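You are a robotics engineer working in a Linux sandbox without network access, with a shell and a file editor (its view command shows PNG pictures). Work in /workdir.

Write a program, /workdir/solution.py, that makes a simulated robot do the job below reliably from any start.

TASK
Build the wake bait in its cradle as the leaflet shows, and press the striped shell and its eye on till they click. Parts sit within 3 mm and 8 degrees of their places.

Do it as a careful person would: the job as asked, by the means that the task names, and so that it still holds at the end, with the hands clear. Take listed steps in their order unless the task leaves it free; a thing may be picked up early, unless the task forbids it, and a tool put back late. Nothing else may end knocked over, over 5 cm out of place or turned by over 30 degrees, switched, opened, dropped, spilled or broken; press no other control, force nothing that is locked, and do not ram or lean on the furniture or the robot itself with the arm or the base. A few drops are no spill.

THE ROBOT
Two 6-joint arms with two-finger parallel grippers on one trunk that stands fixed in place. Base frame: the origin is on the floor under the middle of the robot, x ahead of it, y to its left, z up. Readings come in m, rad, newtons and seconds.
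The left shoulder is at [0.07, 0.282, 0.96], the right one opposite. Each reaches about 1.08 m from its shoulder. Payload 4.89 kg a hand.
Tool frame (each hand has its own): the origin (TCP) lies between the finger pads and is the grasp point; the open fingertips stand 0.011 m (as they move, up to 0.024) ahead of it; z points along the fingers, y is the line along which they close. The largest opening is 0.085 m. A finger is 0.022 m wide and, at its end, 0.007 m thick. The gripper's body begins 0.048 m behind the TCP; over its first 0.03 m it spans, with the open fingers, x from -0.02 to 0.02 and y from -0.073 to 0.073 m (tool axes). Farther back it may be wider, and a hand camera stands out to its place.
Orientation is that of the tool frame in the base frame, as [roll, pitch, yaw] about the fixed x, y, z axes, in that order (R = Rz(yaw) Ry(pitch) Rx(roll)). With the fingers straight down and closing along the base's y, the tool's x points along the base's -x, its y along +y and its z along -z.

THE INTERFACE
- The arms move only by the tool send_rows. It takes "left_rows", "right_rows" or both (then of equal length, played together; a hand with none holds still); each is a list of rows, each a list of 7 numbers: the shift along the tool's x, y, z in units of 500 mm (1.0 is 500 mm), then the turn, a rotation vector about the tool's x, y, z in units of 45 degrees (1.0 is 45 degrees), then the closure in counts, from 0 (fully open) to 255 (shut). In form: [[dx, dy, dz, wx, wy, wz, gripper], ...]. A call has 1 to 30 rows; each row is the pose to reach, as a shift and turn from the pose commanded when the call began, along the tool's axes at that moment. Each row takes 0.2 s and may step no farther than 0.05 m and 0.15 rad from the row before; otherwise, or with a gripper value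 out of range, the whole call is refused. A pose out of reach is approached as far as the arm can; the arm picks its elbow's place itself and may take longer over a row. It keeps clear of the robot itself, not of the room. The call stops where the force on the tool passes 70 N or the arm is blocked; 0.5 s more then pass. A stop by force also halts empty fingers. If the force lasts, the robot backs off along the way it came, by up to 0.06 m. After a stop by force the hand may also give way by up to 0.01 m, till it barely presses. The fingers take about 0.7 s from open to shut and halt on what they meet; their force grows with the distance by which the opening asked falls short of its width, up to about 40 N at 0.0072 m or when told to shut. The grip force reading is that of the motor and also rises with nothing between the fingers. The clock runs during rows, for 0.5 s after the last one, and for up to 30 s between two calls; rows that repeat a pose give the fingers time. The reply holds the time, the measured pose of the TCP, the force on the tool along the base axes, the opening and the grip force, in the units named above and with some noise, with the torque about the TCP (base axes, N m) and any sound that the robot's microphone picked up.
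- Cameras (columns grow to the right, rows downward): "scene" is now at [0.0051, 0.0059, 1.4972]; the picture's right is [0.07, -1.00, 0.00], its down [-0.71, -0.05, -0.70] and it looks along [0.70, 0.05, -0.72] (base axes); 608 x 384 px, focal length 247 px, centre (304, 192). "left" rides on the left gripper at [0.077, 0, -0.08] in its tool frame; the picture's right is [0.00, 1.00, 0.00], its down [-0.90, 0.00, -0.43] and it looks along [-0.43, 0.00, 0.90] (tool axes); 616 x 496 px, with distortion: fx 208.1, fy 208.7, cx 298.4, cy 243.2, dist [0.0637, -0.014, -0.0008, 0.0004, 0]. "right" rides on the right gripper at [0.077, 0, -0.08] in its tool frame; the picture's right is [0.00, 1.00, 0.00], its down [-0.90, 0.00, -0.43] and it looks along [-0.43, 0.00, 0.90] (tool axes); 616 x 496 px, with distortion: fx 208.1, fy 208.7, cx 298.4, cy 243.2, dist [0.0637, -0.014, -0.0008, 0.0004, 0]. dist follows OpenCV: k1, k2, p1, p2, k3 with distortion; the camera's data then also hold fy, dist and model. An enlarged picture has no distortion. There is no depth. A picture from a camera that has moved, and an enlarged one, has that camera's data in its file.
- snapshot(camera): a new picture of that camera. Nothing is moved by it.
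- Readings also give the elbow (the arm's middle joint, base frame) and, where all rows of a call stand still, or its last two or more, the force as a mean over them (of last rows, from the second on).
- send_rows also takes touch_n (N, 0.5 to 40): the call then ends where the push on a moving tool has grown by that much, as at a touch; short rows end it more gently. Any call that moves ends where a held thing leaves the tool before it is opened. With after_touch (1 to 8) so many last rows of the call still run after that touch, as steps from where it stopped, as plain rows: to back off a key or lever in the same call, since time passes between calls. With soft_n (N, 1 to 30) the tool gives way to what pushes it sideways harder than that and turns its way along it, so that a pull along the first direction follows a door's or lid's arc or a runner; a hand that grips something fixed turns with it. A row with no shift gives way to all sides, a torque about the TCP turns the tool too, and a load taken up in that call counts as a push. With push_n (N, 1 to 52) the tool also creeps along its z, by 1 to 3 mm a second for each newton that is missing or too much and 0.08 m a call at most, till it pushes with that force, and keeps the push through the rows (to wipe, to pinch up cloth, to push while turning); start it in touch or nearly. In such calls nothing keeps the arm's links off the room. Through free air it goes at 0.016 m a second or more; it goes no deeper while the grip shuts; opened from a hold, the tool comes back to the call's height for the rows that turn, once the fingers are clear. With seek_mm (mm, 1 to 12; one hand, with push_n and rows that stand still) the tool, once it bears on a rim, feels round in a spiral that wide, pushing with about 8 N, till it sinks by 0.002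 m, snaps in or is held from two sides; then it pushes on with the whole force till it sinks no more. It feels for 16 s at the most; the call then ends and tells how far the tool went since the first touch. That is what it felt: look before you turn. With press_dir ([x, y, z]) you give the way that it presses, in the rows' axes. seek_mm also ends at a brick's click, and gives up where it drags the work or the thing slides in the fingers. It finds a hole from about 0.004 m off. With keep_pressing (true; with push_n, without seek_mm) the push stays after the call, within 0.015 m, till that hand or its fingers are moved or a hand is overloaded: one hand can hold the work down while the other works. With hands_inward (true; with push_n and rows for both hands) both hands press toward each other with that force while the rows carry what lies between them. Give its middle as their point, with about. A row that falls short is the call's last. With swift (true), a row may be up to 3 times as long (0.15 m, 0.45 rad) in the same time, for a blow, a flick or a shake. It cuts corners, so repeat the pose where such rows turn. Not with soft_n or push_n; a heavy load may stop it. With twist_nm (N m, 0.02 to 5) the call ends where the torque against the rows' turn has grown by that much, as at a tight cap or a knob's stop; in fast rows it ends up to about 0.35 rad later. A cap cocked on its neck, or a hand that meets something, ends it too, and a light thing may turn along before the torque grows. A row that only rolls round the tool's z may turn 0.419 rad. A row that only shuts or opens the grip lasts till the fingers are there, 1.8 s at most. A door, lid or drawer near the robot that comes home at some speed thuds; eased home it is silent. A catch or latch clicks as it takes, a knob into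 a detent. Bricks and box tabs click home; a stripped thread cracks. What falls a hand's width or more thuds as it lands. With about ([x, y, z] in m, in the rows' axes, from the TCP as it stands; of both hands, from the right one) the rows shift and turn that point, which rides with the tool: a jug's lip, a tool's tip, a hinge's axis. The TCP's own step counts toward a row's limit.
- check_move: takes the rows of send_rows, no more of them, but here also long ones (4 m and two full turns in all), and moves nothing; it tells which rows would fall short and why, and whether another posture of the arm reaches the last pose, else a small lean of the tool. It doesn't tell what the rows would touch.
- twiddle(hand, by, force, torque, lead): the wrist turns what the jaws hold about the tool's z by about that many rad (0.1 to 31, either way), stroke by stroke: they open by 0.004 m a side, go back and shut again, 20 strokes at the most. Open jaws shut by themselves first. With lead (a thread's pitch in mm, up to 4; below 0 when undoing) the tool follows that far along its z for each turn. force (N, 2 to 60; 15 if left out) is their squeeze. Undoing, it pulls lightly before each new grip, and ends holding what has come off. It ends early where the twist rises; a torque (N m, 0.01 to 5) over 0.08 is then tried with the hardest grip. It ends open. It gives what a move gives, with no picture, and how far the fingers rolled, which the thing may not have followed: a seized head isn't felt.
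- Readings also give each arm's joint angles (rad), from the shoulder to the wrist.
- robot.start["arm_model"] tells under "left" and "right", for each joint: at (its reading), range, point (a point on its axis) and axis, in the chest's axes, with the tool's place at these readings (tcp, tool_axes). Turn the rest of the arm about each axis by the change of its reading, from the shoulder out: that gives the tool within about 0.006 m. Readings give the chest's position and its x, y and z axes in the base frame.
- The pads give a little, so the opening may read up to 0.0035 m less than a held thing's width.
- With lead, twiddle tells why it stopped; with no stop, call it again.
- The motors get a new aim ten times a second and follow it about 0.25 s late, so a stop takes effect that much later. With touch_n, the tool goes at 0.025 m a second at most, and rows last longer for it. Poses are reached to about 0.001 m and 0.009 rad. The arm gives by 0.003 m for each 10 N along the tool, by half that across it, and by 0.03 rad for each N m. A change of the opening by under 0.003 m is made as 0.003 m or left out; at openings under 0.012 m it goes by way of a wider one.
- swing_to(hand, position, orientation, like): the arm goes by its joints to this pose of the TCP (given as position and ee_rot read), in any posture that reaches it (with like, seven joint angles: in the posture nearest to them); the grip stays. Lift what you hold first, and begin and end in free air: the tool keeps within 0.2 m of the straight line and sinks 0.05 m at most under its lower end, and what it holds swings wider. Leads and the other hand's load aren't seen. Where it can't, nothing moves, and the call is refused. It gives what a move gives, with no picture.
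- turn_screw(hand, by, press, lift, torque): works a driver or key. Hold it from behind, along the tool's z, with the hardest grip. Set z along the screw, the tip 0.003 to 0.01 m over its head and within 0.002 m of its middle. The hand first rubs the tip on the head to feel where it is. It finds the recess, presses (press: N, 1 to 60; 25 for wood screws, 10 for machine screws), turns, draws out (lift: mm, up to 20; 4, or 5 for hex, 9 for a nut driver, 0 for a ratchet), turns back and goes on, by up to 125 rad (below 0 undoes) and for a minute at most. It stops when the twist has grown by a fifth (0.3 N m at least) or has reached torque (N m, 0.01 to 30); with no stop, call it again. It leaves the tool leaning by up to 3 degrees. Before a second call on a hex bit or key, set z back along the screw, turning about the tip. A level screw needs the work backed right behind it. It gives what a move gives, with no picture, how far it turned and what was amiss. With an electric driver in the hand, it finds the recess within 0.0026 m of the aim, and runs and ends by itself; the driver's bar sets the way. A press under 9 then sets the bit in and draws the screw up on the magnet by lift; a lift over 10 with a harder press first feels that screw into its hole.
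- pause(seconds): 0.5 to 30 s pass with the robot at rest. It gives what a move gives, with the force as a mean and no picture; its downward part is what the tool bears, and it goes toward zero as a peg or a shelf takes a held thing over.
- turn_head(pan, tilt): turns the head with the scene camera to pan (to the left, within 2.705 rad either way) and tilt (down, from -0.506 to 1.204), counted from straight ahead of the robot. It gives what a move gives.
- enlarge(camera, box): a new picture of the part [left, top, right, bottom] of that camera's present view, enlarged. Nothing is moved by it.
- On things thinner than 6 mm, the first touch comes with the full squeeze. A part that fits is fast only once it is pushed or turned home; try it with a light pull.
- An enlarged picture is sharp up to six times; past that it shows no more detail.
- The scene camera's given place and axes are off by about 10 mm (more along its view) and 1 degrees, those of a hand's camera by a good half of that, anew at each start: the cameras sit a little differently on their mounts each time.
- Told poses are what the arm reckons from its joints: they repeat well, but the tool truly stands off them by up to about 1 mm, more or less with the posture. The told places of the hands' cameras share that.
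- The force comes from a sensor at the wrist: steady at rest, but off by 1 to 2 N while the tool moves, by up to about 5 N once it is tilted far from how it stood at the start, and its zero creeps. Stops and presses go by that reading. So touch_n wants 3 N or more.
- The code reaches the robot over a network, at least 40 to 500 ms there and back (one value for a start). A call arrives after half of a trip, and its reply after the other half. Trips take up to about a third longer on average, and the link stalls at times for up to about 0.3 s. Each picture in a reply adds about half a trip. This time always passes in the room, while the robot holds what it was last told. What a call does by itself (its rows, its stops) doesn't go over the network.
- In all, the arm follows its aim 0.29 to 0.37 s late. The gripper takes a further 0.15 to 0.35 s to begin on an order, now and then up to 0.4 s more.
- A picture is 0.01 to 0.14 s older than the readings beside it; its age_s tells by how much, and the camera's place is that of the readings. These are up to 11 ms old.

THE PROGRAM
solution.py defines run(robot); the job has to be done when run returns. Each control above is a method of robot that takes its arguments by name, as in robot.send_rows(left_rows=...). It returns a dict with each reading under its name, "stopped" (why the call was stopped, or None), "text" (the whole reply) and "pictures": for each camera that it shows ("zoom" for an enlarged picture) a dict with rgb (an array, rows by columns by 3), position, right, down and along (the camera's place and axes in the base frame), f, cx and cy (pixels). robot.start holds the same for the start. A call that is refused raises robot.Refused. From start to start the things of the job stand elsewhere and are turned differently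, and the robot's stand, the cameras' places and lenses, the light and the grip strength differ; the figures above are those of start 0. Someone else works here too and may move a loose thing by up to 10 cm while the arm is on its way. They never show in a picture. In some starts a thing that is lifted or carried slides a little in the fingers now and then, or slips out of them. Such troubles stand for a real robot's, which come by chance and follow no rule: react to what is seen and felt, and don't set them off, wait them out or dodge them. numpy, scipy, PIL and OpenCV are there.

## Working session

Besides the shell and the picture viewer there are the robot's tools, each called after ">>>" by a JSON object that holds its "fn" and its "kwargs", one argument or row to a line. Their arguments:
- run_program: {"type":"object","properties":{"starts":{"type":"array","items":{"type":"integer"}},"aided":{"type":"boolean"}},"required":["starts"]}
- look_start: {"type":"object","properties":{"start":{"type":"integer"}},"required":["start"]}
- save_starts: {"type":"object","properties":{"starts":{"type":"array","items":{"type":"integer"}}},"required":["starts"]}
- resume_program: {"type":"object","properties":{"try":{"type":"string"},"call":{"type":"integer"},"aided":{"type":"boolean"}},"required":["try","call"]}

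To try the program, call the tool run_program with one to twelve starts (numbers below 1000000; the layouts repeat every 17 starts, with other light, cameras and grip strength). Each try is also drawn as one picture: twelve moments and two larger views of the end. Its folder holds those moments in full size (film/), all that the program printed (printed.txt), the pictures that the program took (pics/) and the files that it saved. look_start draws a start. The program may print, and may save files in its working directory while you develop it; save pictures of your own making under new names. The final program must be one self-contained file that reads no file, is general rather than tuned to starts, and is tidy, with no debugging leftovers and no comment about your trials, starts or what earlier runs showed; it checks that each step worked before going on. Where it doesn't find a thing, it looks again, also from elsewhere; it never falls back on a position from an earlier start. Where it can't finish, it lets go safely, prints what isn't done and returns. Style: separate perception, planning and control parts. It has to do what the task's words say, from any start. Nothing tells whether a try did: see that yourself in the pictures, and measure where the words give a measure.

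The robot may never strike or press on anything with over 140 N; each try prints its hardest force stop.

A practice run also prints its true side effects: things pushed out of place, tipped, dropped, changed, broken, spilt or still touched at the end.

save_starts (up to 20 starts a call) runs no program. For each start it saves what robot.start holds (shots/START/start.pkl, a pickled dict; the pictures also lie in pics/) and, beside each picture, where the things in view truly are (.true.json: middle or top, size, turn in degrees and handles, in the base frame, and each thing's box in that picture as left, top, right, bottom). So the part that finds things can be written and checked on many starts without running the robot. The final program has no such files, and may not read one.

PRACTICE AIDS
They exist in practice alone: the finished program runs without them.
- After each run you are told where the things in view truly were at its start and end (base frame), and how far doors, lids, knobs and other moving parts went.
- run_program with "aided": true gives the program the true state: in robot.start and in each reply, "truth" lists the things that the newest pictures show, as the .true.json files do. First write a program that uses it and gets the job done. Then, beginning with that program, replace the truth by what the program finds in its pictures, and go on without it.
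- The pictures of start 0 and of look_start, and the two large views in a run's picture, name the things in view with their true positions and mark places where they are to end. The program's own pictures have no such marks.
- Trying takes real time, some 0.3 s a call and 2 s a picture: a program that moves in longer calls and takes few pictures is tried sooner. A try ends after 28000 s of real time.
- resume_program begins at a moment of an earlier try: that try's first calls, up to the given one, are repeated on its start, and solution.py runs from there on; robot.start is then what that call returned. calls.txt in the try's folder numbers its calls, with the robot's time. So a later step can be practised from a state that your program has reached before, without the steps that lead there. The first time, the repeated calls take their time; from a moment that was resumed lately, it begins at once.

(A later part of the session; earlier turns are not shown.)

>>> {"fn": "resume_program", "kwargs": {
  "try": "029_start3",
  "call": 513,
  "aided": true
}}

```text
start 3: the program ran to its end; ended at 4744 s after 1748 calls; force stops 0; side effects: none; picture: runs/030_start3/film.png
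truly, at the start (base frame, m): lure cradle middle [0.717, 0.052, 0.764], turned 90.0 degrees; pocketed lure shell middle [0.885, 0.127, 0.758], turned 94.0 degrees; ballast slug middle [0.775, 0.314, 0.749], turned 60.0 degrees; rattle ball middle [0.671, 0.205, 0.767], turned -90.0 degrees; ballast slug middle [0.612, 0.227, 0.746], turned -93.0 degrees; rattle ball middle [0.721, 0.205, 0.767], turned -90.0 degrees; ballast slug middle [0.631, 0.272, 0.758], turned -75.0 degrees; rattle ball middle [0.771, 0.205, 0.767], turned -90.0 degrees; hook hanger middle [0.597, 0.049, 0.745], turned 148.0 degrees; hook hanger middle [0.948, 0.021, 0.758], turned 106.0 degrees; hook hanger middle [0.801, -0.125, 0.754], turned 90.0 degrees; hook hanger middle [0.836, -0.266, 0.745], turned 14.0 degrees; diving lip middle [0.73, -0.22, 0.768], turned -90.0 degrees; striped lure shell middle [0.867, -0.122, 0.758], turned -94.0 degrees; lure eye middle [0.727, -0.247, 0.756], turned 22.0 degrees; teal t-shirt middle [0.776, 0.464, 0.779], its own corners (two of the hem, then the upper outer ends) [[0.771, 0.383, 0.746], [0.753, 0.459, 0.745], [0.874, 0.48, 0.745], [0.703, 0.403, 0.747]], the middle of its top edge [0.829, 0.555, 0.746], 17% lying open
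truly, at the end (base frame, m): lure cradle middle [0.717, 0.052, 0.764], turned 91.0 degrees; pocketed lure shell middle [0.719, 0.053, 0.774], turned 91.0 degrees; ballast slug middle [0.728, 0.031, 0.782], turned 57.0 degrees; rattle ball middle [0.708, 0.018, 0.782], turned -120.0 degrees; ballast slug middle [0.727, 0.079, 0.782], turned -104.0 degrees; rattle ball middle [0.708, 0.042, 0.782], turned 46.0 degrees; ballast slug middle [0.727, 0.055, 0.782], turned 170.0 degrees; rattle ball middle [0.708, 0.067, 0.782], turned -95.0 degrees; hook hanger middle [0.741, 0.008, 0.782], turned 1.0 degrees; hook hanger middle [0.719, -0.037, 0.784], turned -95.0 degrees; hook hanger middle [0.734, 0.106, 0.782], turned 4.0 degrees; hook hanger middle [0.717, 0.143, 0.782], turned 91.0 degrees; striped lure shell middle [0.891, -0.118, 0.76], turned 2.0 degrees
Setback: a part slipped out of the left hand.
Setback: a part slipped out of the right hand.
Setback: a part slipped out of the left hand.
Setback: the striped shell does not go in.
Setback: the striped shell does not go in.
Setback: the front belly hanger does not go in.
Setback: there is no lip to be seen.
Setback: no hand gets at the lip.
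Stopped: the diving lip failed too often.
Not done: diving lip, striped shell, eye.
calls 2261 cpu 1556 clock 4743.8 rss 1083
```

```bash
cd /workdir; rm -f dev/resume.txt; awk '/^\[ 51[3-9]/{f=1} f' runs/030_start3/trace.txt | cut -c1-200 | grep -v "jaws\|hints" | head -150
```

```text
[ 513   122]    fit confirm striped shell 0.22 moved [-0.   0.1  1.9] rpy [-3.8  0.3  0. ] 
[ 513   123]    large striped shell 0.82 [628.3  50.  747.3] rpy [ 0.7  0.5 92.9]
[ 513   123]    plan from_bench striped shell@[628.  50. 747.] (inf None)
[ 513   123]    plan rake striped shell@[628.  50. 747.] (inf None)
[ 513   124]    plan drag striped shell@[628.  50. 747.] (6.25 (0 (lean 0/0 yaw 92 w35 o40) [   1. -135.    0.]))
[ 513   124] drag left striped shell@[628.  50. 747.] (lean 0/0 yaw 92 w35 o40) [   1. -135.    0.]
[ 517   124]    fit approach striped shell 0.78 moved [-1.73  1.02 -0.05] 
[ 520   124]    touched [ 0.78 -0.14  7.7 ]
[ 523   124] find_again striped shell@[628. -84. 747.]
[ 530   124]    fit confirm striped shell 0.20 moved [ 0.1  0.3 -0.1] rpy [-1.2 -0.7  0.5] 
[ 530   125]    large striped shell 0.80 [623.2 -66.9 747.4] rpy [-0.2 -0.5 89.2]
[ 530   125] inspect
[ 536   125]    fit sits pocketed shell 0.97 moved [ 1.   1.3 -0.2] rpy [-0.4 -0.1  0. ] 
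[ 536   126]    fit sits hanger 0.87 moved [-0.3  0.2 -0.6] rpy [-0.8 -0.5 -1.1] TRUE e1.0 t2
[ 536   126]    fit sits hanger 0.91 moved [ 0.   0.5 -0.8] rpy [ 0.5  0.7 -0.8] TRUE e1.4 t178
[ 536   126]    fit sits hanger 0.87 moved [-0.1  0.2 -0.3] rpy [-1.   0.6  1.1] TRUE e1.5 t178
[ 536   127]    fit sits hanger 0.82 moved [-0.1  0.1 -0.5] rpy [ 1.2  0.2 -0.4] TRUE e1.9 t2
[ 536   127]    fit sits slug 0.82 moved [ 0.1 -0.2 -0.6] rpy [ 1.1 -0.3  0.3] TRUE e1.6 t2
[ 536   127]    fit sits slug 0.80 moved [ 0.3 -0.2 -0.5] rpy [ 1.   0.3 -0.1] TRUE e1.2 t2
[ 536   127]    fit sits slug 0.82 moved [ 0.2  0.  -0.5] rpy [0.6 0.6 0. ] TRUE e1.6 t178
[ 536   127]    fit sits ball 0.83 moved [ 0.4  0.4 -0.2] rpy [-0.  0.  0.] TRUE e2.5 t12
[ 536   127]    fit sits ball 0.76 moved [0.4 0.4 0.1] rpy [-0.1 -0.   0. ] TRUE e2.4 t12
[ 536   127]    fit sits ball 0.77 moved [ 0.3  0.4 -0.2] rpy [ 0.   0.  -0.1] TRUE e2.8 t10
[ 536   127]    fit sits lip 0.92 moved [ 0.3  0.9 -1.8] rpy [-1.6  0.1 -0. ] TRUE e1.2 t1
[ 536   127]    plan from_bench striped shell@[623. -67. 747.] (2.05 route[L pick(lean 0/0 yaw -90 w53 o64) put(lean 0/-1 yaw -89 w53 o57)])
[ 536   127] pick left striped shell@[623. -67. 747.] (lean 0/0 yaw -90 w53 o64)
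[ 540   127]    fit approach striped shell 0.80 moved [-1.08 -2.54 -1.07] 
[ 544   127]    STOPPED stopped in row 4 (left hand): the held thing left the tool; the commanded pose is now the measured one
[ 544   127] !! pick Slip a part slipped out of the left hand
[ 544   127] write_off left
[ 544   127] find_again striped shell@[622. -69. 743.]
[ 551   128]    fit confirm striped shell 0.31 moved [ 0.2  1.1 -0.5] rpy [ 3.4 -0.1 -0.6] 
[ 551   128]    large striped shell 0.80 [617.9 -68.4 746.3] rpy [-1.4 -0.9 88.8]
[ 551   128] inspect
[ 557   129]    fit sits pocketed shell 0.97 moved [-0.4  1.2  0. ] rpy [-0.1  0.   0. ] 
[ 557   130]    fit sits hanger 0.89 moved [-0.1  0.4 -1.1] rpy [-1.6 -0.6 -2.2] TRUE e1.7 t2
[ 557   130]    fit sits hanger 0.89 moved [ 0.2  0.3 -1.2] rpy [ 0.8  0.7 -0.5] TRUE e2.3 t178
[ 557   130]    fit sits hanger 0.83 moved [ 0.5  0.3 -0.9] rpy [-0.7  0.2  0.9] TRUE e1.8 t178
[ 557   130]    fit sits hanger 0.90 moved [ 0.2 -0.3 -0.8] rpy [ 0.7 -0.  -0.8] TRUE e2.4 t2
[ 557   130]    fit sits slug 0.83 moved [ 0.  -0.4 -1. ] rpy [ 1.7 -0.6 -0. ] TRUE e2.5 t2
[ 557   130]    fit sits slug 0.81 moved [ 0.2 -0.5 -0.9] rpy [ 1.3  0.2 -0.2] TRUE e1.7 t2
[ 557   130]    fit sits slug 0.82 moved [ 0.2 -0.2 -1. ] rpy [1.2 0.4 0. ] TRUE e2.3 t178
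[ 557   131]    fit sits ball 0.75 moved [ 0.2  0.2 -0.5] rpy [-0.1  0.  -0. ] TRUE e3.3 t12
[ 557   131]    fit sits ball 0.73 moved [ 0.2  0.1 -0.3] rpy [0.  0.  0.2] TRUE e3.0 t12
[ 557   131]    fit sits ball 0.84 moved [ 0.1  0.2 -0.8] rpy [-0.   0.1 -0.2] TRUE e3.6 t10
[ 557   131]    fit sits lip 0.93 moved [ 0.   0.8 -2. ] rpy [-2.2 -0.  -0.1] TRUE e2.1 t1
[ 557   131]    plan from_bench striped shell@[618. -68. 746.] (2.99 route[L pick(lean 0/-4 yaw 88 w53 o59) put(lean 0/-2 yaw 90 w53 o57)])
[ 557   131] pick left striped shell@[618. -68. 746.] (lean 0/-4 yaw 88 w53 o59)
[ 561   131]    fit approach striped shell 0.83 moved [0.53 0.67 0.08] 
[ 566   132]    in hand striped shell 0.85 [-9.3 -0.3 22.2] rpy [-176.4   -0.1  179.9] change [-0.29 -0.33 -0.81] [-0.1  0.1 -0.1] TRUE e8.7 t15
[ 566   132]    plan from_hand 0 route[L put(lean 0/-2 yaw 90 w53 o57)]
[ 566   132] insert left <striped shell> (lean 0/-2 yaw 90 w53 o57)
[ 568   132]    in hand striped shell 0.81 [-9.5 -0.3 22.2] rpy [-176.1   -0.2  180. ] change [-0.2  -0.    0.02] [-0.3  0.1  0. ] TRUE e8.7 t13
[ 569   132]    fit refit_base pocketed shell 0.97 moved [ 0.9 -0.8  0.3] rpy [ 0.6 -0.1  0.1] 
[ 573   132]    lower touch True F [-0.1, 0.1, -0.4] part-seat [0.26 0.53 3.61]
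[ 576   132]    lower touch True F [0.2, 0.0, 1.0] part-seat [-0.76 -0.84  3.1 ]
[ 581   132]    lower touch True F [0.6, 0.1, 0.5] part-seat [-0.17 -0.02  3.3 ]
[ 584   132]    lower touch True F [0.5, 0.0, 0.6] part-seat [-1.18  0.3   3.3 ]
[ 587   132]    lower touch True F [0.4, -1.0, 0.2] part-seat [0.72 0.27 3.1 ]
[ 590   132]    lower touch True F [1.2, -0.1, 0.3] part-seat [-0.6  -0.71  2.9 ]
[ 593   132]    lower touch True F [0.2, 0.1, -0.5] part-seat [0.08 1.31 6.21]
[ 596   132]    lower touch True F [1.2, -2.7, -0.4] part-seat [ 0.69 -0.37  3.5 ]
[ 599   132]    lower touch True F [0.3, 0.2, 0.5] part-seat [-0.46  0.58  3.3 ]
[ 602   132]    lower touch True F [-0.3, 0.2, 0.5] part-seat [-2.68  0.01  7.49]
[ 606   132]    lower touch True F [0.0, -0.3, -0.3] part-seat [ 1.93 -0.36  5.2 ]
[ 609   132]    lower touch True F [0.2, 0.1, 0.2] part-seat [ 0.18 -0.53  2.89]
[ 613   132]    lower touch True F [0.2, -0.4, 0.3] part-seat [-0.08  1.23  5.82]
[ 615   132] !! insert Trouble the striped shell does not go in
[ 615   132]    plan from_hand 0 route[L put(lean 0/-3 yaw 90 w53 o57)]
[ 615   132] insert left <striped shell> (lean 0/-3 yaw 90 w53 o57)
[ 617   133]    in hand striped shell 0.80 [-9.5 -0.4 22. ] rpy [-176.    -0.1  180. ] change [-0.01 -0.03 -0.18] [-0.1 -0.1  0. ] TRUE e8.5 t14
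[ 618   133]    fit refit_base pocketed shell 0.98 moved [ 0.  -1.3  0.6] rpy [-2.5 -0.   0.4] 
[ 621   133]    lower touch True F [0.2, -0.2, 1.4] part-seat [ 0.13 -0.14  4.76]
[ 624   133]    lower touch True F [0.1, -0.1, 1.6] part-seat [-0.87  0.06  4.65]
[ 627   133]    lower touch True F [-0.1, -0.4, 0.0] part-seat [0.04 0.19 4.07]
[ 630   133]    lower touch True F [0.2, 0.5, 0.4] part-seat [-1.1  -0.36  3.36]
[ 633   133]    lower touch True F [-0.1, -0.3, 0.9] part-seat [ 1.63 -0.37  8.26]
[ 637   133]    lower touch True F [0.7, -0.1, 1.0] part-seat [-0.67 -0.94  3.5 ]
[ 641   133]    lower touch True F [0.6, 0.2, 0.5] part-seat [ 0.32 -0.14  3.34]
[ 647   133]    lower touch True F [0.1, 0.0, 0.8] part-seat [-0.02 -1.14  3.4 ]
[ 653   133]    lower touch True F [-0.1, 0.5, 1.4] part-seat [-1.01  0.82  7.29]
[ 656   133]    lower touch True F [-0.2, 0.0, 0.2] part-seat [-1.92 -0.23  8.7 ]
[ 659   133]    lower touch True F [0.7, -0.1, 0.6] part-seat [ 2.09 -0.31  8.74]
[ 664   133]    lower touch True F [-0.3, 0.1, 0.7] part-seat [ 0.21 -1.58  8.77]
[ 667   133]    lower touch True F [0.2, 0.2, 1.1] part-seat [-0.57  0.94  6.77]
[ 669   133] !! insert Trouble the striped shell does not go in
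[ 669   134]    plan from_hand 0 route[L]
[ 669   134] set_down left
[ 671   134]    lower touch True F [0.2, -0.4, -0.7] part-seat [ -97.3  -123.36  -32.83]
[ 673   134] find_again striped shell@[844. -41. 757.]
[ 680   135]    fit confirm striped shell 0.42 moved [-0.6  0.4 -2.7] rpy [0.3 0.6 0.3] 
[ 680   135]    large striped shell 0.92 [842.7 -42.  749.9] rpy [-3.6 -0.1 90.9]
[ 680   135] inspect
[ 686   136]    fit sits pocketed shell 0.44 moved [ 0.  -1.   0.1] rpy [-1.3 -0.2  0.7] 
[ 686   136]    fit sits hanger 0.53 moved [-0.2  0.4  1. ] rpy [ 0.3 -1.   1.4] TRUE e2.9 t12
[ 686   136]    fit sits hanger 0.40 moved [-0.1  0.   0.9] rpy [ 0.5  0.2 -0.2] TRUE e6.2 t163
[ 686   137]    fit sits hanger 0.52 moved [-0.1  0.4  0.3] rpy [-0.2 -3.   1.4] TRUE e1.6 t168
[ 686   137]    fit sits hanger 0.59 moved [-0.1  0.9 -0.4] rpy [-0.3 -2.   8.9] TRUE e1.6 t14
[ 686   137]    fit sits slug 0.79 moved [-0.1 -0.2  2.2] rpy [-2.7  0.7  0.2] TRUE e2.3 t12
[ 686   137]    fit sits slug 0.68 moved [ 0.1 -0.2  1.6] rpy [-2.2  0.1 -0.1] TRUE e1.3 t12
[ 686   137]    fit sits slug 0.81 moved [0.1 0.4 1.5] rpy [-3.3  0.1 -0.1] TRUE e1.6 t168
[ 686   137]    fit sits ball 0.93 moved [ 0.3 -1.  -0.5] rpy [ 0.   0.  -0.1] TRUE e1.2 t84
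[ 686   137]    fit sits ball 0.91 moved [ 0.3 -1.1 -0.9] rpy [-0.   0.1 -0.3] TRUE e1.0 t110
[ 686   137]    fit sits ball 0.74 moved [-0.  -0.4 -0.8] rpy [-0.   0.  -0.1] TRUE e1.2 t83
[ 686   137]    fit sits lip 0.14 moved [ 0.1 -0.5 -0.1] rpy [-0.   1.9  1.2] false
[ 686   137] find_again hanger@[728.   8. 784.]
[ 692   138]    fit confirm hanger 0.54 moved [-0.3  0.4  1.8] rpy [ 2.2 -1.4 -3.3] TRUE e5.1 t163
[ 692   139]    close [728.   8. 784.] hanger 0.31/0.47=0.146 [731.4   8.  799.7] rpy [-2.9 36.  -9.4] TRUE e2.0 t163
[ 692   139] take_stock
[ 723   143]    large cradle 0.77 [714.6  52.5 763.7] rpy [-0.1 -0.  90.6]
[ 723   144]    large striped shell 0.89 [842.5 -42.  749.7] rpy [-0.9 -0.1 91. ]
[ 729   161]    close [880. -31. 751.] lip 0.36/0.51=0.183 [881.  -32.2 751.2] rpy [104.8  85.8  15.7] TRUE e2.0 t90
[ 735   163]    close [729.   6. 788.] hanger 0.41/0.77=0.318 [730.5   7.  787.4] rpy [  1.8 -16.2  -9.3] TRUE e0.9 t163
[ 741   165]    close [715. 130. 791.] hanger nothing
[ 747   217]    close [724. -23. 793.] hanger 0.42/0.79=0.327 [724.3 -25.3 786.6] rpy [ 13.   -4.4 -95.4] TRUE e0.6 t12
[ 753   220]    close [880. -31. 751.] lip 0.36/0.53=0.191 [881.  -32.4 751.4] rpy [105.6  85.5  16.5] TRUE e2.2 t90
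[ 759   221]    close [721. 103. 795.] hanger nothing
[ 765   223]    close [ 665. -400.  761.] lip nothing
[ 771   226]    close [715. 130. 791.] hanger 0.34/0.79=0.269 [717.  129.9 783.3] rpy [-14.7  -1.9 101.7] TRUE e1.0 t14
[ 777   228]    close [ 800. -301.  760.] lip nothing
[ 783   230]    close [821. -86. 767.] lip nothing
[ 842   237]    large cradle 0.80 [714.5  51.9 764.6] rpy [  0.    0.3 -89.4]
[ 842   238]    large striped shell 0.89 [842.  -42.  750.2] rpy [-1.8 -0.3 91. ]
[ 848   258]    close [732.   8. 791.] hanger 0.37/0.76=0.281 [730.7   6.9 787.4] rpy [  2.1 -17.1  -9.1] TRUE e0.9 t163
[ 854   261]    close [880. -31. 753.] lip 0.39/0.51=0.199 [881.5 -31.7 750.1] rpy [ 58.7  88.8 -28.4] TRUE e0.9 t90
[ 860   263]    close [734. 134. 782.] lip nothing
[ 866   323]    close [724. -27. 796.] hanger 0.39/0.80=0.311 [724.3 -25.4 786.1] rpy [ 12.5  -4.4 -95.3] TRUE e0.4 t12
[ 872   325]    close [ 909. -335.  767.] lip nothing
[ 878   328]    close [ 909. -371.  773.] lip nothing
[ 884   330]    close [819.  -7. 767.] lip nothing
[ 890   333]    close [880. -31. 753.] lip 0.39/0.52=0.205 [881.9 -31.8 750. ] rpy [ -11.7   85.2 -100.5] TRUE e0.8 t90
[ 896   335]    close [818. -26. 766.] lip nothing
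[ 902   335]    fit confirm hanger 0.41 moved [ 1.2 -0.2  1.7] rpy [-1.6 -1.1 -2.6] TRUE e5.4 t163
[ 908   336]    fit confirm hanger 0.88 moved [-0.8 -2.4  0.3] rpy [-9.9 -2.5  9.4] TRUE e1.0 t14
[ 908   336]    missing [('lip', 1)] rss 1083
[ 908   337]    plan from_bench hanger@[731.   7. 787.] (2.62 route[R pick(lean 23/-10 yaw 137 w10 o21) put(lean 13/-2 yaw 151 w10 o14)])
[ 908   339]    plan from_bench hanger@[717. 130. 783.] (15.68 route[L pick(lean 13/1 yaw -153 w10 o21)])
[ 908   339] pick right hanger@[731.   7. 787.] (lean 23/-10 yaw 137 w10 o21)
[ 912   339]    fit approach hanger 0.93 moved [-0.5  -0.17 -0.17] TRUE e1.2 t163
[ 917   339]    in hand hanger 0.94 [-8.   0.1 26.6] rpy [-175.8   -7.5  -30.1] change [0.33 0.06 0.23] [-0.2  1.4  0.2] TRUE e1.7 t163
[ 917   339]    plan from_hand 1 route[R put(lean 11/-2 yaw 151 w10 o14)]
[ 917   339] insert right <front belly hanger> (lean 11/-2 yaw 151 w10 o14)
[ 919   340]    in hand hanger 0.96 [-7.8  0.1 26.4] rpy [-176.3   -7.5  -29.5] change [ 0.15  0.05 -0.15] [-0.4  0.2  0.5] TRUE e1.3 t176
[ 920   340]    fit refit_base pocketed shell 0.45 moved [-0.5 -2.1  0. ] rpy [-0.3 -0.   0.8] 
[ 927   340]    lower touch True F [1.1, -1.2, 0.5] part-seat [-1.05 -0.99 10.98]
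[ 932   340]    lower touch True F [0.7, -0.6, 0.0] part-seat [-0.84 -0.99 10.73]
[ 937   340]    lower touch True F [0.5, -1.0, 0.5] part-seat [ 0.32  0.79 11.61]
[ 939   340]    lower touch True F [0.5, -1.1, -0.2] part-seat [-1.33 -1.3   9.2 ]
[ 945   340]    lower touch True F [0.7, -0.6, 0.1] part-seat [ 0.45  1.35 11.22]
[ 948   340]    lower touch True F [0.7, -0.3, 0.5] part-seat [ 0.31 -0.18 10.24]
```

```bash
cd /workdir; ls; ls src dev; wc -l src/*.py; ls runs | tail -20
```

```text
dev
pics
runs
shots
solution.py
src
start0
dev:
base0.py
base1.py
bench0.pkl
bench10.pkl
bench11.pkl
bench13.pkl
bench16.pkl
bench2.pkl
bench3.pkl
bench5.pkl
bench6.pkl
bench7.pkl
bench8.pkl
benches.py
boards.pkl
build.py
c1.py
caldata.pkl
close0.pkl
close10.pkl
close11.pkl
close13.pkl
close16.pkl
close2.pkl
close3.pkl
close5.pkl
close6.pkl
close7.pkl
close8.pkl
data.py
e1.py
e2.py
e3.py
ed.py
fits.py
fl.py
harvest.py
lib.py
mc.py
meas.py
mkbench.py
mont.py
off.py
old_src
plib.py
recal.pkl
recal.py
record.py
replay.py
show.py
src_ctx4
src_ctx5
src_ctx7
src_ctx8
src_ctx9
state1.pkl
trace.py
truths.py
v.py
wrap.py
x0.py
x1.py
x10.py
x11.py
x12.py
x2.py
x3.py
x4.py
x5.py
x6.py
x7.py
x8.py
x9.py
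y1.py

src:
10_head.py
15_solid.py
20_hand.py
25_kit.py
30_view.py
34_fit.py
36_bench.py
38_parts.py
40_world.py
50_kin.py
55_grips.py
58_routes.py
70_arm.py
80_crew.py
82_survey.py
86_fitter.py
90_job.py
   146 src/10_head.py
    76 src/15_solid.py
    72 src/20_hand.py
   129 src/25_kit.py
   126 src/30_view.py
   167 src/34_fit.py
    68 src/36_bench.py
   202 src/38_parts.py
   160 src/40_world.py
   159 src/50_kin.py
   169 src/55_grips.py
   304 src/58_routes.py
   129 src/70_arm.py
    58 src/80_crew.py
   232 src/82_survey.py
   194 src/86_fitter.py
   118 src/90_job.py
  2509 total
026_start1
027_start0
027_start10
027_start2
027_start3
027_start4
027_start5
028_start0
028_start3
028_start4
028_start5
028_start7
028_start8
029_start11
029_start12
029_start3
029_start5
029_start6
029_start9
030_start3
```

```bash
cd /workdir; cat src/10_head.py src/15_solid.py src/20_hand.py src/25_kit.py
```

```text
"""Build the wake bait in its cradle, in the order of the leaflet.

The file has five parts: geometry and the kit's measures, perception, planning, control, and the job.
Lengths are in metres; a pose is a 4x4 matrix in the base frame unless its name says otherwise.
"""
import collections
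import contextlib
import functools
import itertools
from dataclasses import dataclass, replace

import cv2
import numpy as np
from scipy import ndimage
from scipy.linalg import block_diag
from scipy.optimize import least_squares
from scipy.spatial import ConvexHull, cKDTree
from scipy.spatial.transform import Rotation

# ======================================================================================
# Geometry
# ======================================================================================

MM = 1e-3
X, Y, Z = np.eye(3)


class Trouble(Exception):
    """A step did not work."""


class Surprise(Trouble):
    """The bench is not as it was last seen."""


def unit(v):
    v = np.asarray(v, float)
    return v / np.maximum(np.linalg.norm(v, axis=-1, keepdims=True), 1e-12)


def pose(p=(0, 0, 0), rot=np.eye(3)):
    p, rot = np.asarray(p, float), np.asarray(rot, float)
    out = np.zeros(np.broadcast_shapes(p.shape[:-1], rot.shape[:-2]) + (4, 4))
    out[..., :3, :3], out[..., :3, 3], out[..., 3, 3] = rot, p, 1
    return out


def shift(x=0.0, y=0.0, z=0.0):
    return pose([x, y, z])


def turn(axis, angle=1.0):
    vec = np.asarray(angle, float)[..., None] * np.asarray(axis, float)
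    return pose(rot=Rotation.from_rotvec(vec.reshape(-1, 3)).as_matrix().reshape(vec.shape + (3,)))


def inv(t):
    return np.linalg.inv(t)


def place(t):
    return t[..., :3, 3]


def apply(t, points):
    return np.asarray(points) @ np.swapaxes(t[..., :3, :3], -1, -2) + (place(t) if t.ndim == 2 else place(t)[..., None, :])


def rotvec(t):
    return Rotation.from_matrix(t[..., :3, :3]).as_rotvec()


def heading(t):
    return np.arctan2(t[..., 1, 0], t[..., 0, 0])


def level(t):
    """The pose with its tilt taken out."""
    return pose(place(t), turn(Z, heading(t))[:3, :3])


def distance(a, b):
    return np.linalg.norm(place(a) - place(b), axis=-1)


def angle_between(a, b):
    return np.arccos(np.clip((unit(a) * unit(b)).sum(-1), -1, 1))


def swing(a, b):
    """The least turn that takes direction a to direction b."""
    return turn(unit(np.cross(a, b)), angle_between(a, b))


def nudged(t, step):
    """The pose shifted by step[:3] and turned about its own origin by step[3:], along the outer axes."""
    return pose(place(t) + step[:3], (turn(step[3:]) @ t)[:3, :3])


def slanted(azimuth, angle):
    """The direction that lies at an angle from straight up, toward an azimuth."""
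    return np.array([np.sin(angle) * np.cos(azimuth), np.sin(angle) * np.sin(azimuth), np.cos(angle)])


def wrap(angle):
    return (angle + np.pi) % (2 * np.pi) - np.pi


def circle(radius, centre=(0, 0, 0), n=40):
    a = np.arange(n) * 2 * np.pi / n
    return np.c_[radius * np.cos(a), radius * np.sin(a), 0 * a] + centre


def tilts(rings):
    """No turn, then rings of turns about level axes, each ring given as (angle, count)."""
    return turn(np.vstack([0 * X, *(circle(angle, n=count) for angle, count in rings)]))


def spins(count):
    return turn(Z, np.arange(count) * 2 * np.pi / count)


def pairs(first, second):
    """Every product of a pose from the first stack and one from the second."""
    return (first[:, None] @ second[None]).reshape(-1, 4, 4)


def lathe(profile, n=40):
    return np.vstack([circle(r * MM, (0, 0, z * MM), n) for r, z in profile])


def corners(xs, ys, zs):
    return np.array(list(itertools.product(xs, ys, zs)), float)


def trace(loop, step):
    """Evenly spaced points along a closed polygon, with their directions."""
    sides = np.roll(loop, -1, 0) - loop
    ends = np.cumsum(np.linalg.norm(sides, axis=1))
    count = max(8, int(ends[-1] / step))
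    s = (np.arange(count) + 0.5) * ends[-1] / count
    i = np.searchsorted(ends, s)
    along = unit(sides[i])
    return loop[i] + sides[i] - along * (ends[i] - s)[:, None], along


class Solid:
    """A convex body, given by its corner points."""

    def __init__(self, points):
        hull = ConvexHull(points)
        self.points = points[hull.vertices]
        self.planes = np.unique(hull.equations.round(6), axis=0)
        self.middle = self.points.mean(0)

    def silhouette(self, viewpoint):
        """The corner points on its outline, anticlockwise as seen from the viewpoint."""
        back = unit(viewpoint - self.middle)
        u = unit(np.cross(back, np.eye(3)[np.argmin(abs(back))]))
        rays = viewpoint - self.points
        flat = np.c_[rays @ u, rays @ np.cross(back, u)] / (rays @ back)[:, None]
        return self.points[cv2.convexHull(flat.astype(np.float32) * 1000, returnPoints=False)[:, 0]]

    def hides(self, points, viewpoint, margin=0.0):
        """Which points have this body, grown by the margin, between them and the viewpoint."""
        normals = self.planes[:, :3]
        start = points @ normals.T + self.planes[:, 3] - margin
        rate = (viewpoint - points) @ normals.T
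        crossing = -start / np.where(abs(rate) < 1e-12, 1e-12, rate)
        enter = np.where(rate < 0, crossing, 0).max(1).clip(0)
        leave = np.where(rate >= 0, crossing, 1).min(1)
        return enter < leave

    def roof(self, at, grid):
        """The cells under this body at a pose, and the height of its top over each."""
        rows, columns = np.nonzero(grid.footprint(apply(at, self.points)))
        planes = self.planes @ inv(at)
        planes = planes[planes[:, 2] > 0.05]
        flat = grid.corner + grid.cell * np.c_[columns, rows]
        return (rows, columns), (-(flat @ planes[:, :2].T + planes[:, 3]) / planes[:, 2]).min(1)


def box(xs, ys, zs):
    """A block from its bounds in millimetres."""
    return Solid(corners(xs, ys, zs) * MM)


class Grid:
    """Square cells over the bench. An image on it has x along its columns and y along its rows."""

    def __init__(self, centre, half, cell):
        self.corner, self.cell = np.asarray(centre[:2]) - half, cell
        self.size = tuple(int(n) + 1 for n in np.broadcast_to(2 * np.asarray(half) / cell, 2).round())

    def cells(self, points):
        return (points[..., :2] - self.corner) / self.cell

    def index(self, points):
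        cells = self.cells(points).round().astype(int).clip(0, np.array(self.size) - 1)
        return cells[..., 1], cells[..., 0]

    def point(self, column, row, height):
        return np.r_[self.corner + self.cell * np.array([column, row]), height]

    def around(self, mask):
        """The part of the grid that holds some cells; the whole grid if there are none."""
        column, row, *size = cv2.boundingRect(mask.astype(np.uint8))
        half = (np.array(size) - 1) * self.cell / 2
        return Grid(self.point(column, row, 0)[:2] + half, half, self.cell) if min(size) > 1 else self

    def disc(self, radius):
        n = np.arange(-int(radius / self.cell + 0.01), int(radius / self.cell + 0.01) + 1)
        return (np.hypot(n, n[:, None]) <= radius / self.cell + 0.3).astype(np.uint8)

    def footprint(self, points, margin=0.0):
        """The cells under the convex hull of some points."""
        mask = np.zeros(self.size[::-1], np.uint8)
        hull = cv2.convexHull(self.cells(points).astype(np.float32))
        cv2.fillConvexPoly(mask, (hull * 16).round().astype(np.int32), 1, shift=4)
        return cv2.dilate(mask, self.disc(margin)) > 0


# ======================================================================================
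# Measures of the hand
# ======================================================================================

FULL_OPENING = 85 * MM
DOWN = pose(rot=np.diag([-1.0, 1.0, -1.0]))
SIGHT_LINE = np.linspace((20, 0, -5), (77, 0, -80), 7) * MM     # from between the pads to the camera
WRIST_BULGE = np.vstack([circle(0.06, n=12), circle(0.042, -0.042 * Z, 8), -0.06 * Z])


def tool_turn(yaw, lean=0.0):
    """Fingers down with the camera toward the robot, then leant (above 0 lifts the camera) and yawed."""
    return turn(Z, yaw) @ turn(Y, lean) @ DOWN


def tip_reach(opening):
    """How far the fingertips stand ahead of the tool's origin."""
    return np.sqrt(0.057 ** 2 - (opening / 2 - 0.006) ** 2) - 0.0327


def hand_blocks(opening, swept_to=None):
    """Bounds in millimetres of the blocks that enclose the hand; the pads may sweep to a smaller opening."""
    gap, tip = opening / 2 / MM, tip_reach(opening) / MM
    inner = gap if swept_to is None else swept_to / 2 / MM
    far = max(tip, tip_reach(2 * inner * MM) / MM)
    blocks = [((-20, 20), (-62, 62), (-100, -46)), ((-56, 38), (-38, 38), (-125, -82)),
              ((-40, 40), (-40, 40), (-190, -125)), ((60, 100), (-20, 20), (-120, -80))]
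    for s in (1, -1):
        blocks += [((-11, 11), (s * inner, s * (gap + 7.5)), (tip - 38, far)),
                   ((-7, 7), (s * (gap + 7), s * (gap + 13.5)), (tip - 38, tip - 6)),
                   ((-15, 15), (s * gap, s * (gap + 31)), (tip - 56, tip - 39)),
                   ((-20, 20), (s * gap, s * min(73, gap + 48)), (-80, tip - 56))]
    return blocks


def hand_solids(tool, opening):
    """The fingers and the palm as bodies that block a view."""
    return [(box(*bounds), tool) for bounds in hand_blocks(opening) if bounds[2][1] > -80]


@functools.lru_cache(maxsize=None)
def hand_points(opening_mm, sweep_mm=0):
    """Points all over the hand, and the berth that each needs because of their spacing."""
    points, berths = [], []
    for bounds in hand_blocks(opening_mm * MM, (opening_mm - sweep_mm) * MM):
        spacing, berth = (4, 0) if bounds[2][1] > -10 else (13, 5)
        lattice = corners(*(np.linspace(low, high, int(np.ceil(abs(high - low) / spacing)) + 1) for low, high in bounds))
        points.append(lattice[np.any([np.isin(lattice[:, i], bounds[i]) for i in range(3)], 0)])
        berths += [berth] * len(points[-1])
    return np.vstack(points) * MM, np.array(berths) * MM


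def fingertips(width, opening):
    """Points on the ends of the fingers, shut to a width and opened; for arrays of both."""
    width, opening = np.broadcast_arrays(width, opening)
    edges = [(width / 2, tip_reach(width)), (opening / 2 + 3.5 * MM, tip_reach(opening)),
             (opening / 2 + 7.5 * MM, tip_reach(opening)), (width / 2 + 7.5 * MM, tip_reach(width))]
    return np.stack([np.stack([0 * y + x * MM, side * y, z], -1) for y, z in edges for side in (1, -1) for x in (-11, 0, 11)], -2)


def behind_finger(across, ahead):
    """Whether a finger hides points from the camera; they are given from the middle of its tip, along the tool's x and z."""
    return across < 11 * MM - 0.63 * ahead


def hand_hulls(width, opening):
    """Lower and upper corners of four boxes that hold the hand: pads, body, wrist and camera."""
    tip, half = tip_reach(width) / MM, opening / 2 / MM + 13.5
    return MM * np.array([[(-11, -half, tip - 39), (11, half, tip)], [(-20, -73, -100), (20, 73, tip - 39)],
                          [(-56, -40, -190), (40, 40, -82)], [(60, -20, -120), (100, 20, -80)]])


# ======================================================================================
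# Measures of the kit
# ======================================================================================

@dataclass(eq=False)
class Shape:
    """What a camera can see of a thing: convex bodies, flat rims (loop, normal), and thin bright lines."""
    name: str
    tint: str
    solids: list
    rims: tuple = ()
    lines: tuple = ()
    outlined: int = 1      # how many of the solids show their silhouette

    def bodies(self):
        """The solids, and the lines given some thickness."""
        return self.solids + [Solid((line[:, None] + corners(*[(-1, 1)] * 3) * WIRE_RADIUS).reshape(-1, 3)) for line in self.lines]

    def bulk(self):
        """Points all over it."""
        step = max(1.5 * MM, self.size / 40)
        loops = [body.silhouette(axis) for body in self.bodies for axis in (X, Y, Z)]
        return np.vstack([trace(loop, step)[0] for loop in loops] + [loop for loop in loops if len(loop) < 9])

    def size(self):
        return np.ptp(np.vstack([body.points for body in self.bodies]), axis=0).max()


def prism(profile, half_thickness):
    return Solid(np.array([(x, y, z) for y, z in profile for x in (-half_thickness, half_thickness)]) * MM)


def plug(radius):
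    """Body and end faces of a chamfered cylinder 18 mm long."""
    body = Solid(lathe([(radius - 1, -9), (radius, -8), (radius, 8), (radius - 1, 9)]))
    return body, [(circle((radius - 1) * MM, s * 9 * MM * Z), s * Z) for s in (1, -1)]


def dome(side):
    """A shell's outer body, above (1) or below (-1) its flat face."""
    a = np.linspace(0, np.pi, 17)
    across, up = np.sign(np.cos(a)) * abs(np.cos(a)) ** 0.6, np.sin(a).clip(0) ** 0.6
    return Solid(np.vstack([np.c_[0 * a + x, w * across, side * h * up] for x, w, h in STATIONS]))


# A shell's frame lies in its flat face, x toward the tail, y toward the back. Stations: x, half width, height.
STATIONS = MM * np.array([(-95, 6, 5), (-91, 12, 9), (-82, 18, 12.5), (-65, 23, 15.5), (-40, 26, 17.3),
                          (-10, 26.5, 17.5), (20, 25, 16.8), (50, 21, 15), (75, 16.5, 12.5), (95, 12, 10)])
OUTLINE = np.vstack([STATIONS * [1, -1, 0], STATIONS[::-1] * [1, 1, 0]])
SHELL_DEPTH = STATIONS[:, 2].max()
HANGER_SEATS = [shift(x * MM, y * MM) @ turn(Z, np.radians(wire))
                for x, y, wire in ((-78, 0, 180), (-46, -8.5, -90), (52, -4, -90), (78, 0, 0))]
SLUG_SEATS = [shift(x * MM, -8.5 * MM) for x in (-22, 2, 26)]
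BALL_SEATS = [shift(x * MM, 10.5 * MM) for x in (-10, -34, 14)]
POCKETS = [circle(r * MM, place(seat)) for seats, r in ((HANGER_SEATS, 5.27), (SLUG_SEATS, 5.77), (BALL_SEATS, 7.56))
           for seat in seats]
PEGS = MM * np.array([(-87.5, 21.7, 0), (-87.5, -21.7, 0), (68, 23.2, 0), (68, -23.2, 0), (101, 0, 0)])
SOCKET = np.array([-64, 7, 15.5]) * MM
PLATE_HEIGHT, BOARD_HEIGHT = 16 * MM, 8.5 * MM
USUAL_HEIGHT = 0.76                                     # of a bench: a first guess for the head's camera
FIXTURE_HEIGHT, CLUTTER_HEIGHT, LEAFLET_HEIGHT = 15 * MM, 85 * MM, 320 * MM

POCKETED = Shape("pocketed shell", "white", [dome(-1)], [(loop, Z) for loop in (OUTLINE, *POCKETS)], outlined=0)
STRIPED = Shape("striped shell", "paint", [dome(1)], [(circle(r * MM, SOCKET), Z) for r in (2.8, 6.9)])
BOARD_EDGE = corners((-0.17, 0.17), (-0.28, 0.28), (0,))[[0, 2, 3, 1]]
BOARD = Shape("board", "board", [Solid(np.vstack([BOARD_EDGE, BOARD_EDGE - BOARD_HEIGHT * Z]))], [(BOARD_EDGE, Z)], outlined=0)
CRADLE = Shape("cradle", "blue", [box((-120, 120), (-60, 60), (-16, 0))]
               + [Solid(lathe([(5, 0), (5, 13), (3, 15)], 16) + peg) for peg in PEGS], lines=(OUTLINE + 0.6 * MM * Z,), outlined=0)
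PLATE = Shape("cradle", "blue", CRADLE.solids[:1], [(corners((-0.12, 0.12), (-0.06, 0.06), (0,))[[0, 2, 3, 1]], Z)], outlined=0)
EYE_SOCKET = Shape("socket", "paint", [Solid(lathe([(7, -1), (7, 0)]) + SOCKET)], STRIPED.rims, outlined=0)
SLUG = Shape("slug", "grey", [plug(5.5)[0]], plug(5.5)[1])
BARREL = Shape("hanger", "brass", [plug(5)[0]], plug(5)[1])
WIRE_RADIUS = 0.8 * MM
WIRE = (np.array([(5.5, 0, 0), (19.5, 0, 0)]) * MM, circle(4.1 * MM, 24 * MM * X))
BARE_WIRE = Shape("hanger", "brass", BARREL.solids, lines=WIRE, outlined=0)
HANGER = Shape("hanger", "brass", BARREL.solids, BARREL.rims, WIRE)
BALL = Shape("ball", "grey", [Solid(lathe([(7 * np.sin(a), 7 * np.cos(a)) for a in np.linspace(0.1, np.pi - 0.1, 19)], 32))])
EYE = Shape("eye", "red", [Solid(lathe([(7, -2.15), (7, 2.95), (5.8, 5.1), (3.65, 6.45)])), Solid(lathe([(2.4, -6.5), (2.4, -2.15)], 20))],
            [(circle(3.65 * MM, 6.45 * MM * Z), Z), (circle(2.4 * MM, -6.5 * MM * Z), -Z)], outlined=2)
LIP = Shape("lip", "lime", [prism([(y, s * z) for y, z in side for s in (1, -1)], 1.5)
                            for side in (((-24, 11.5), (-19, 17.5), (-9, 17.5), (6, 8)), ((6, 7.5), (22.7, 7.5), (24, 6.2)))],
            outlined=2)
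FLIPS = turn(X, [0, np.pi])
SYMMETRIES = {POCKETED: spins(1), STRIPED: spins(1), HANGER: FLIPS, SLUG: pairs(spins(24), FLIPS), EYE: spins(24),
              LIP: turn(Y, [0, np.pi]), BALL: pairs(tilts(((0.25, 8), (0.5, 12))), spins(24))}

SHELLS = (POCKETED, STRIPED)
AXES = {BALL: 0 * Z[None], SLUG: Z[None], EYE: Z[None]}     # the directions that count, for parts that are round
LEADING_POINTS = {shape: MM * np.array(points) for shape, points in (
    (POCKETED, [(-85, 0, 0), (70, 0, 0)]), (STRIPED, [(-75, 0, 0), (70, 0, 0)]), (HANGER, [(0, 0, -9), (12, 0, 0)]),
    (SLUG, [(0, 0, -9)]), (BALL, [(0, 0, 0)]), (LIP, [(0, 8, -7.5), (0, 24, -7.5)]), (EYE, [(0, 0, -6.5)]))}


def askew(shape, first, second):
    """The angle by which two poses of a shape differ, its symmetries left aside."""
    axes, turns = AXES.get(shape, np.eye(3)), (inv(first) @ second @ SYMMETRIES[shape])[:, :3, :3]
    return np.linalg.norm(axes @ turns - axes, axis=2).max(1).min()


@dataclass(eq=False)
class Step:
    """One part of the lure, with its seat in the frame of the pocketed shell."""
    name: str
    shape: Shape
    seat: np.ndarray
    entry: float                # height over its seat at which it meets what it goes into
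    sunk: float                 # height over its seat below which it is in
    drop: float = 0.0           # how far it may fall into its seat when let go
    floor: float = 0.0          # level in the shell's frame that the fingertips stay above
    crown: np.ndarray = None    # where it is pressed, in the shell's frame


STEPS = [
    Step("pocketed shell", POCKETED, shift(), 15 * MM, 3.5 * MM, floor=-SHELL_DEPTH),
    *(Step(f"{name} hanger", HANGER, seat, 9 * MM, 5 * MM, 3 * MM)
      for name, seat in zip(("nose", "front belly", "rear belly", "tail"), HANGER_SEATS)),
    *(Step(f"{name} slug", SLUG, seat, 9 * MM, 5 * MM, 3 * MM) for name, seat in zip(("front", "middle", "rear"), SLUG_SEATS)),
    *(Step(f"{name} ball", BALL, shift(z=0.7 * MM) @ seat, 7 * MM, 6 * MM, 4.5 * MM)
      for name, seat in zip(("middle", "front", "rear"), BALL_SEATS)),
    Step("diving lip", LIP, shift(-63 * MM, -31.5 * MM, MM), 6.5 * MM, 2.5 * MM, floor=-SHELL_DEPTH),
    Step("striped shell", STRIPED, shift(), 9 * MM, 2.5 * MM, crown=np.array([-10 * MM, 0, SHELL_DEPTH])),
    Step("eye", EYE, pose(SOCKET + 2.5 * MM * Z), 3 * MM, 1.2 * MM, floor=SOCKET[2] + 0.5 * MM, crown=SOCKET + 9 * MM * Z),
]
LOWER_SHELL, UPPER_SHELL = (step for step in STEPS if step.shape in (POCKETED, STRIPED))
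```

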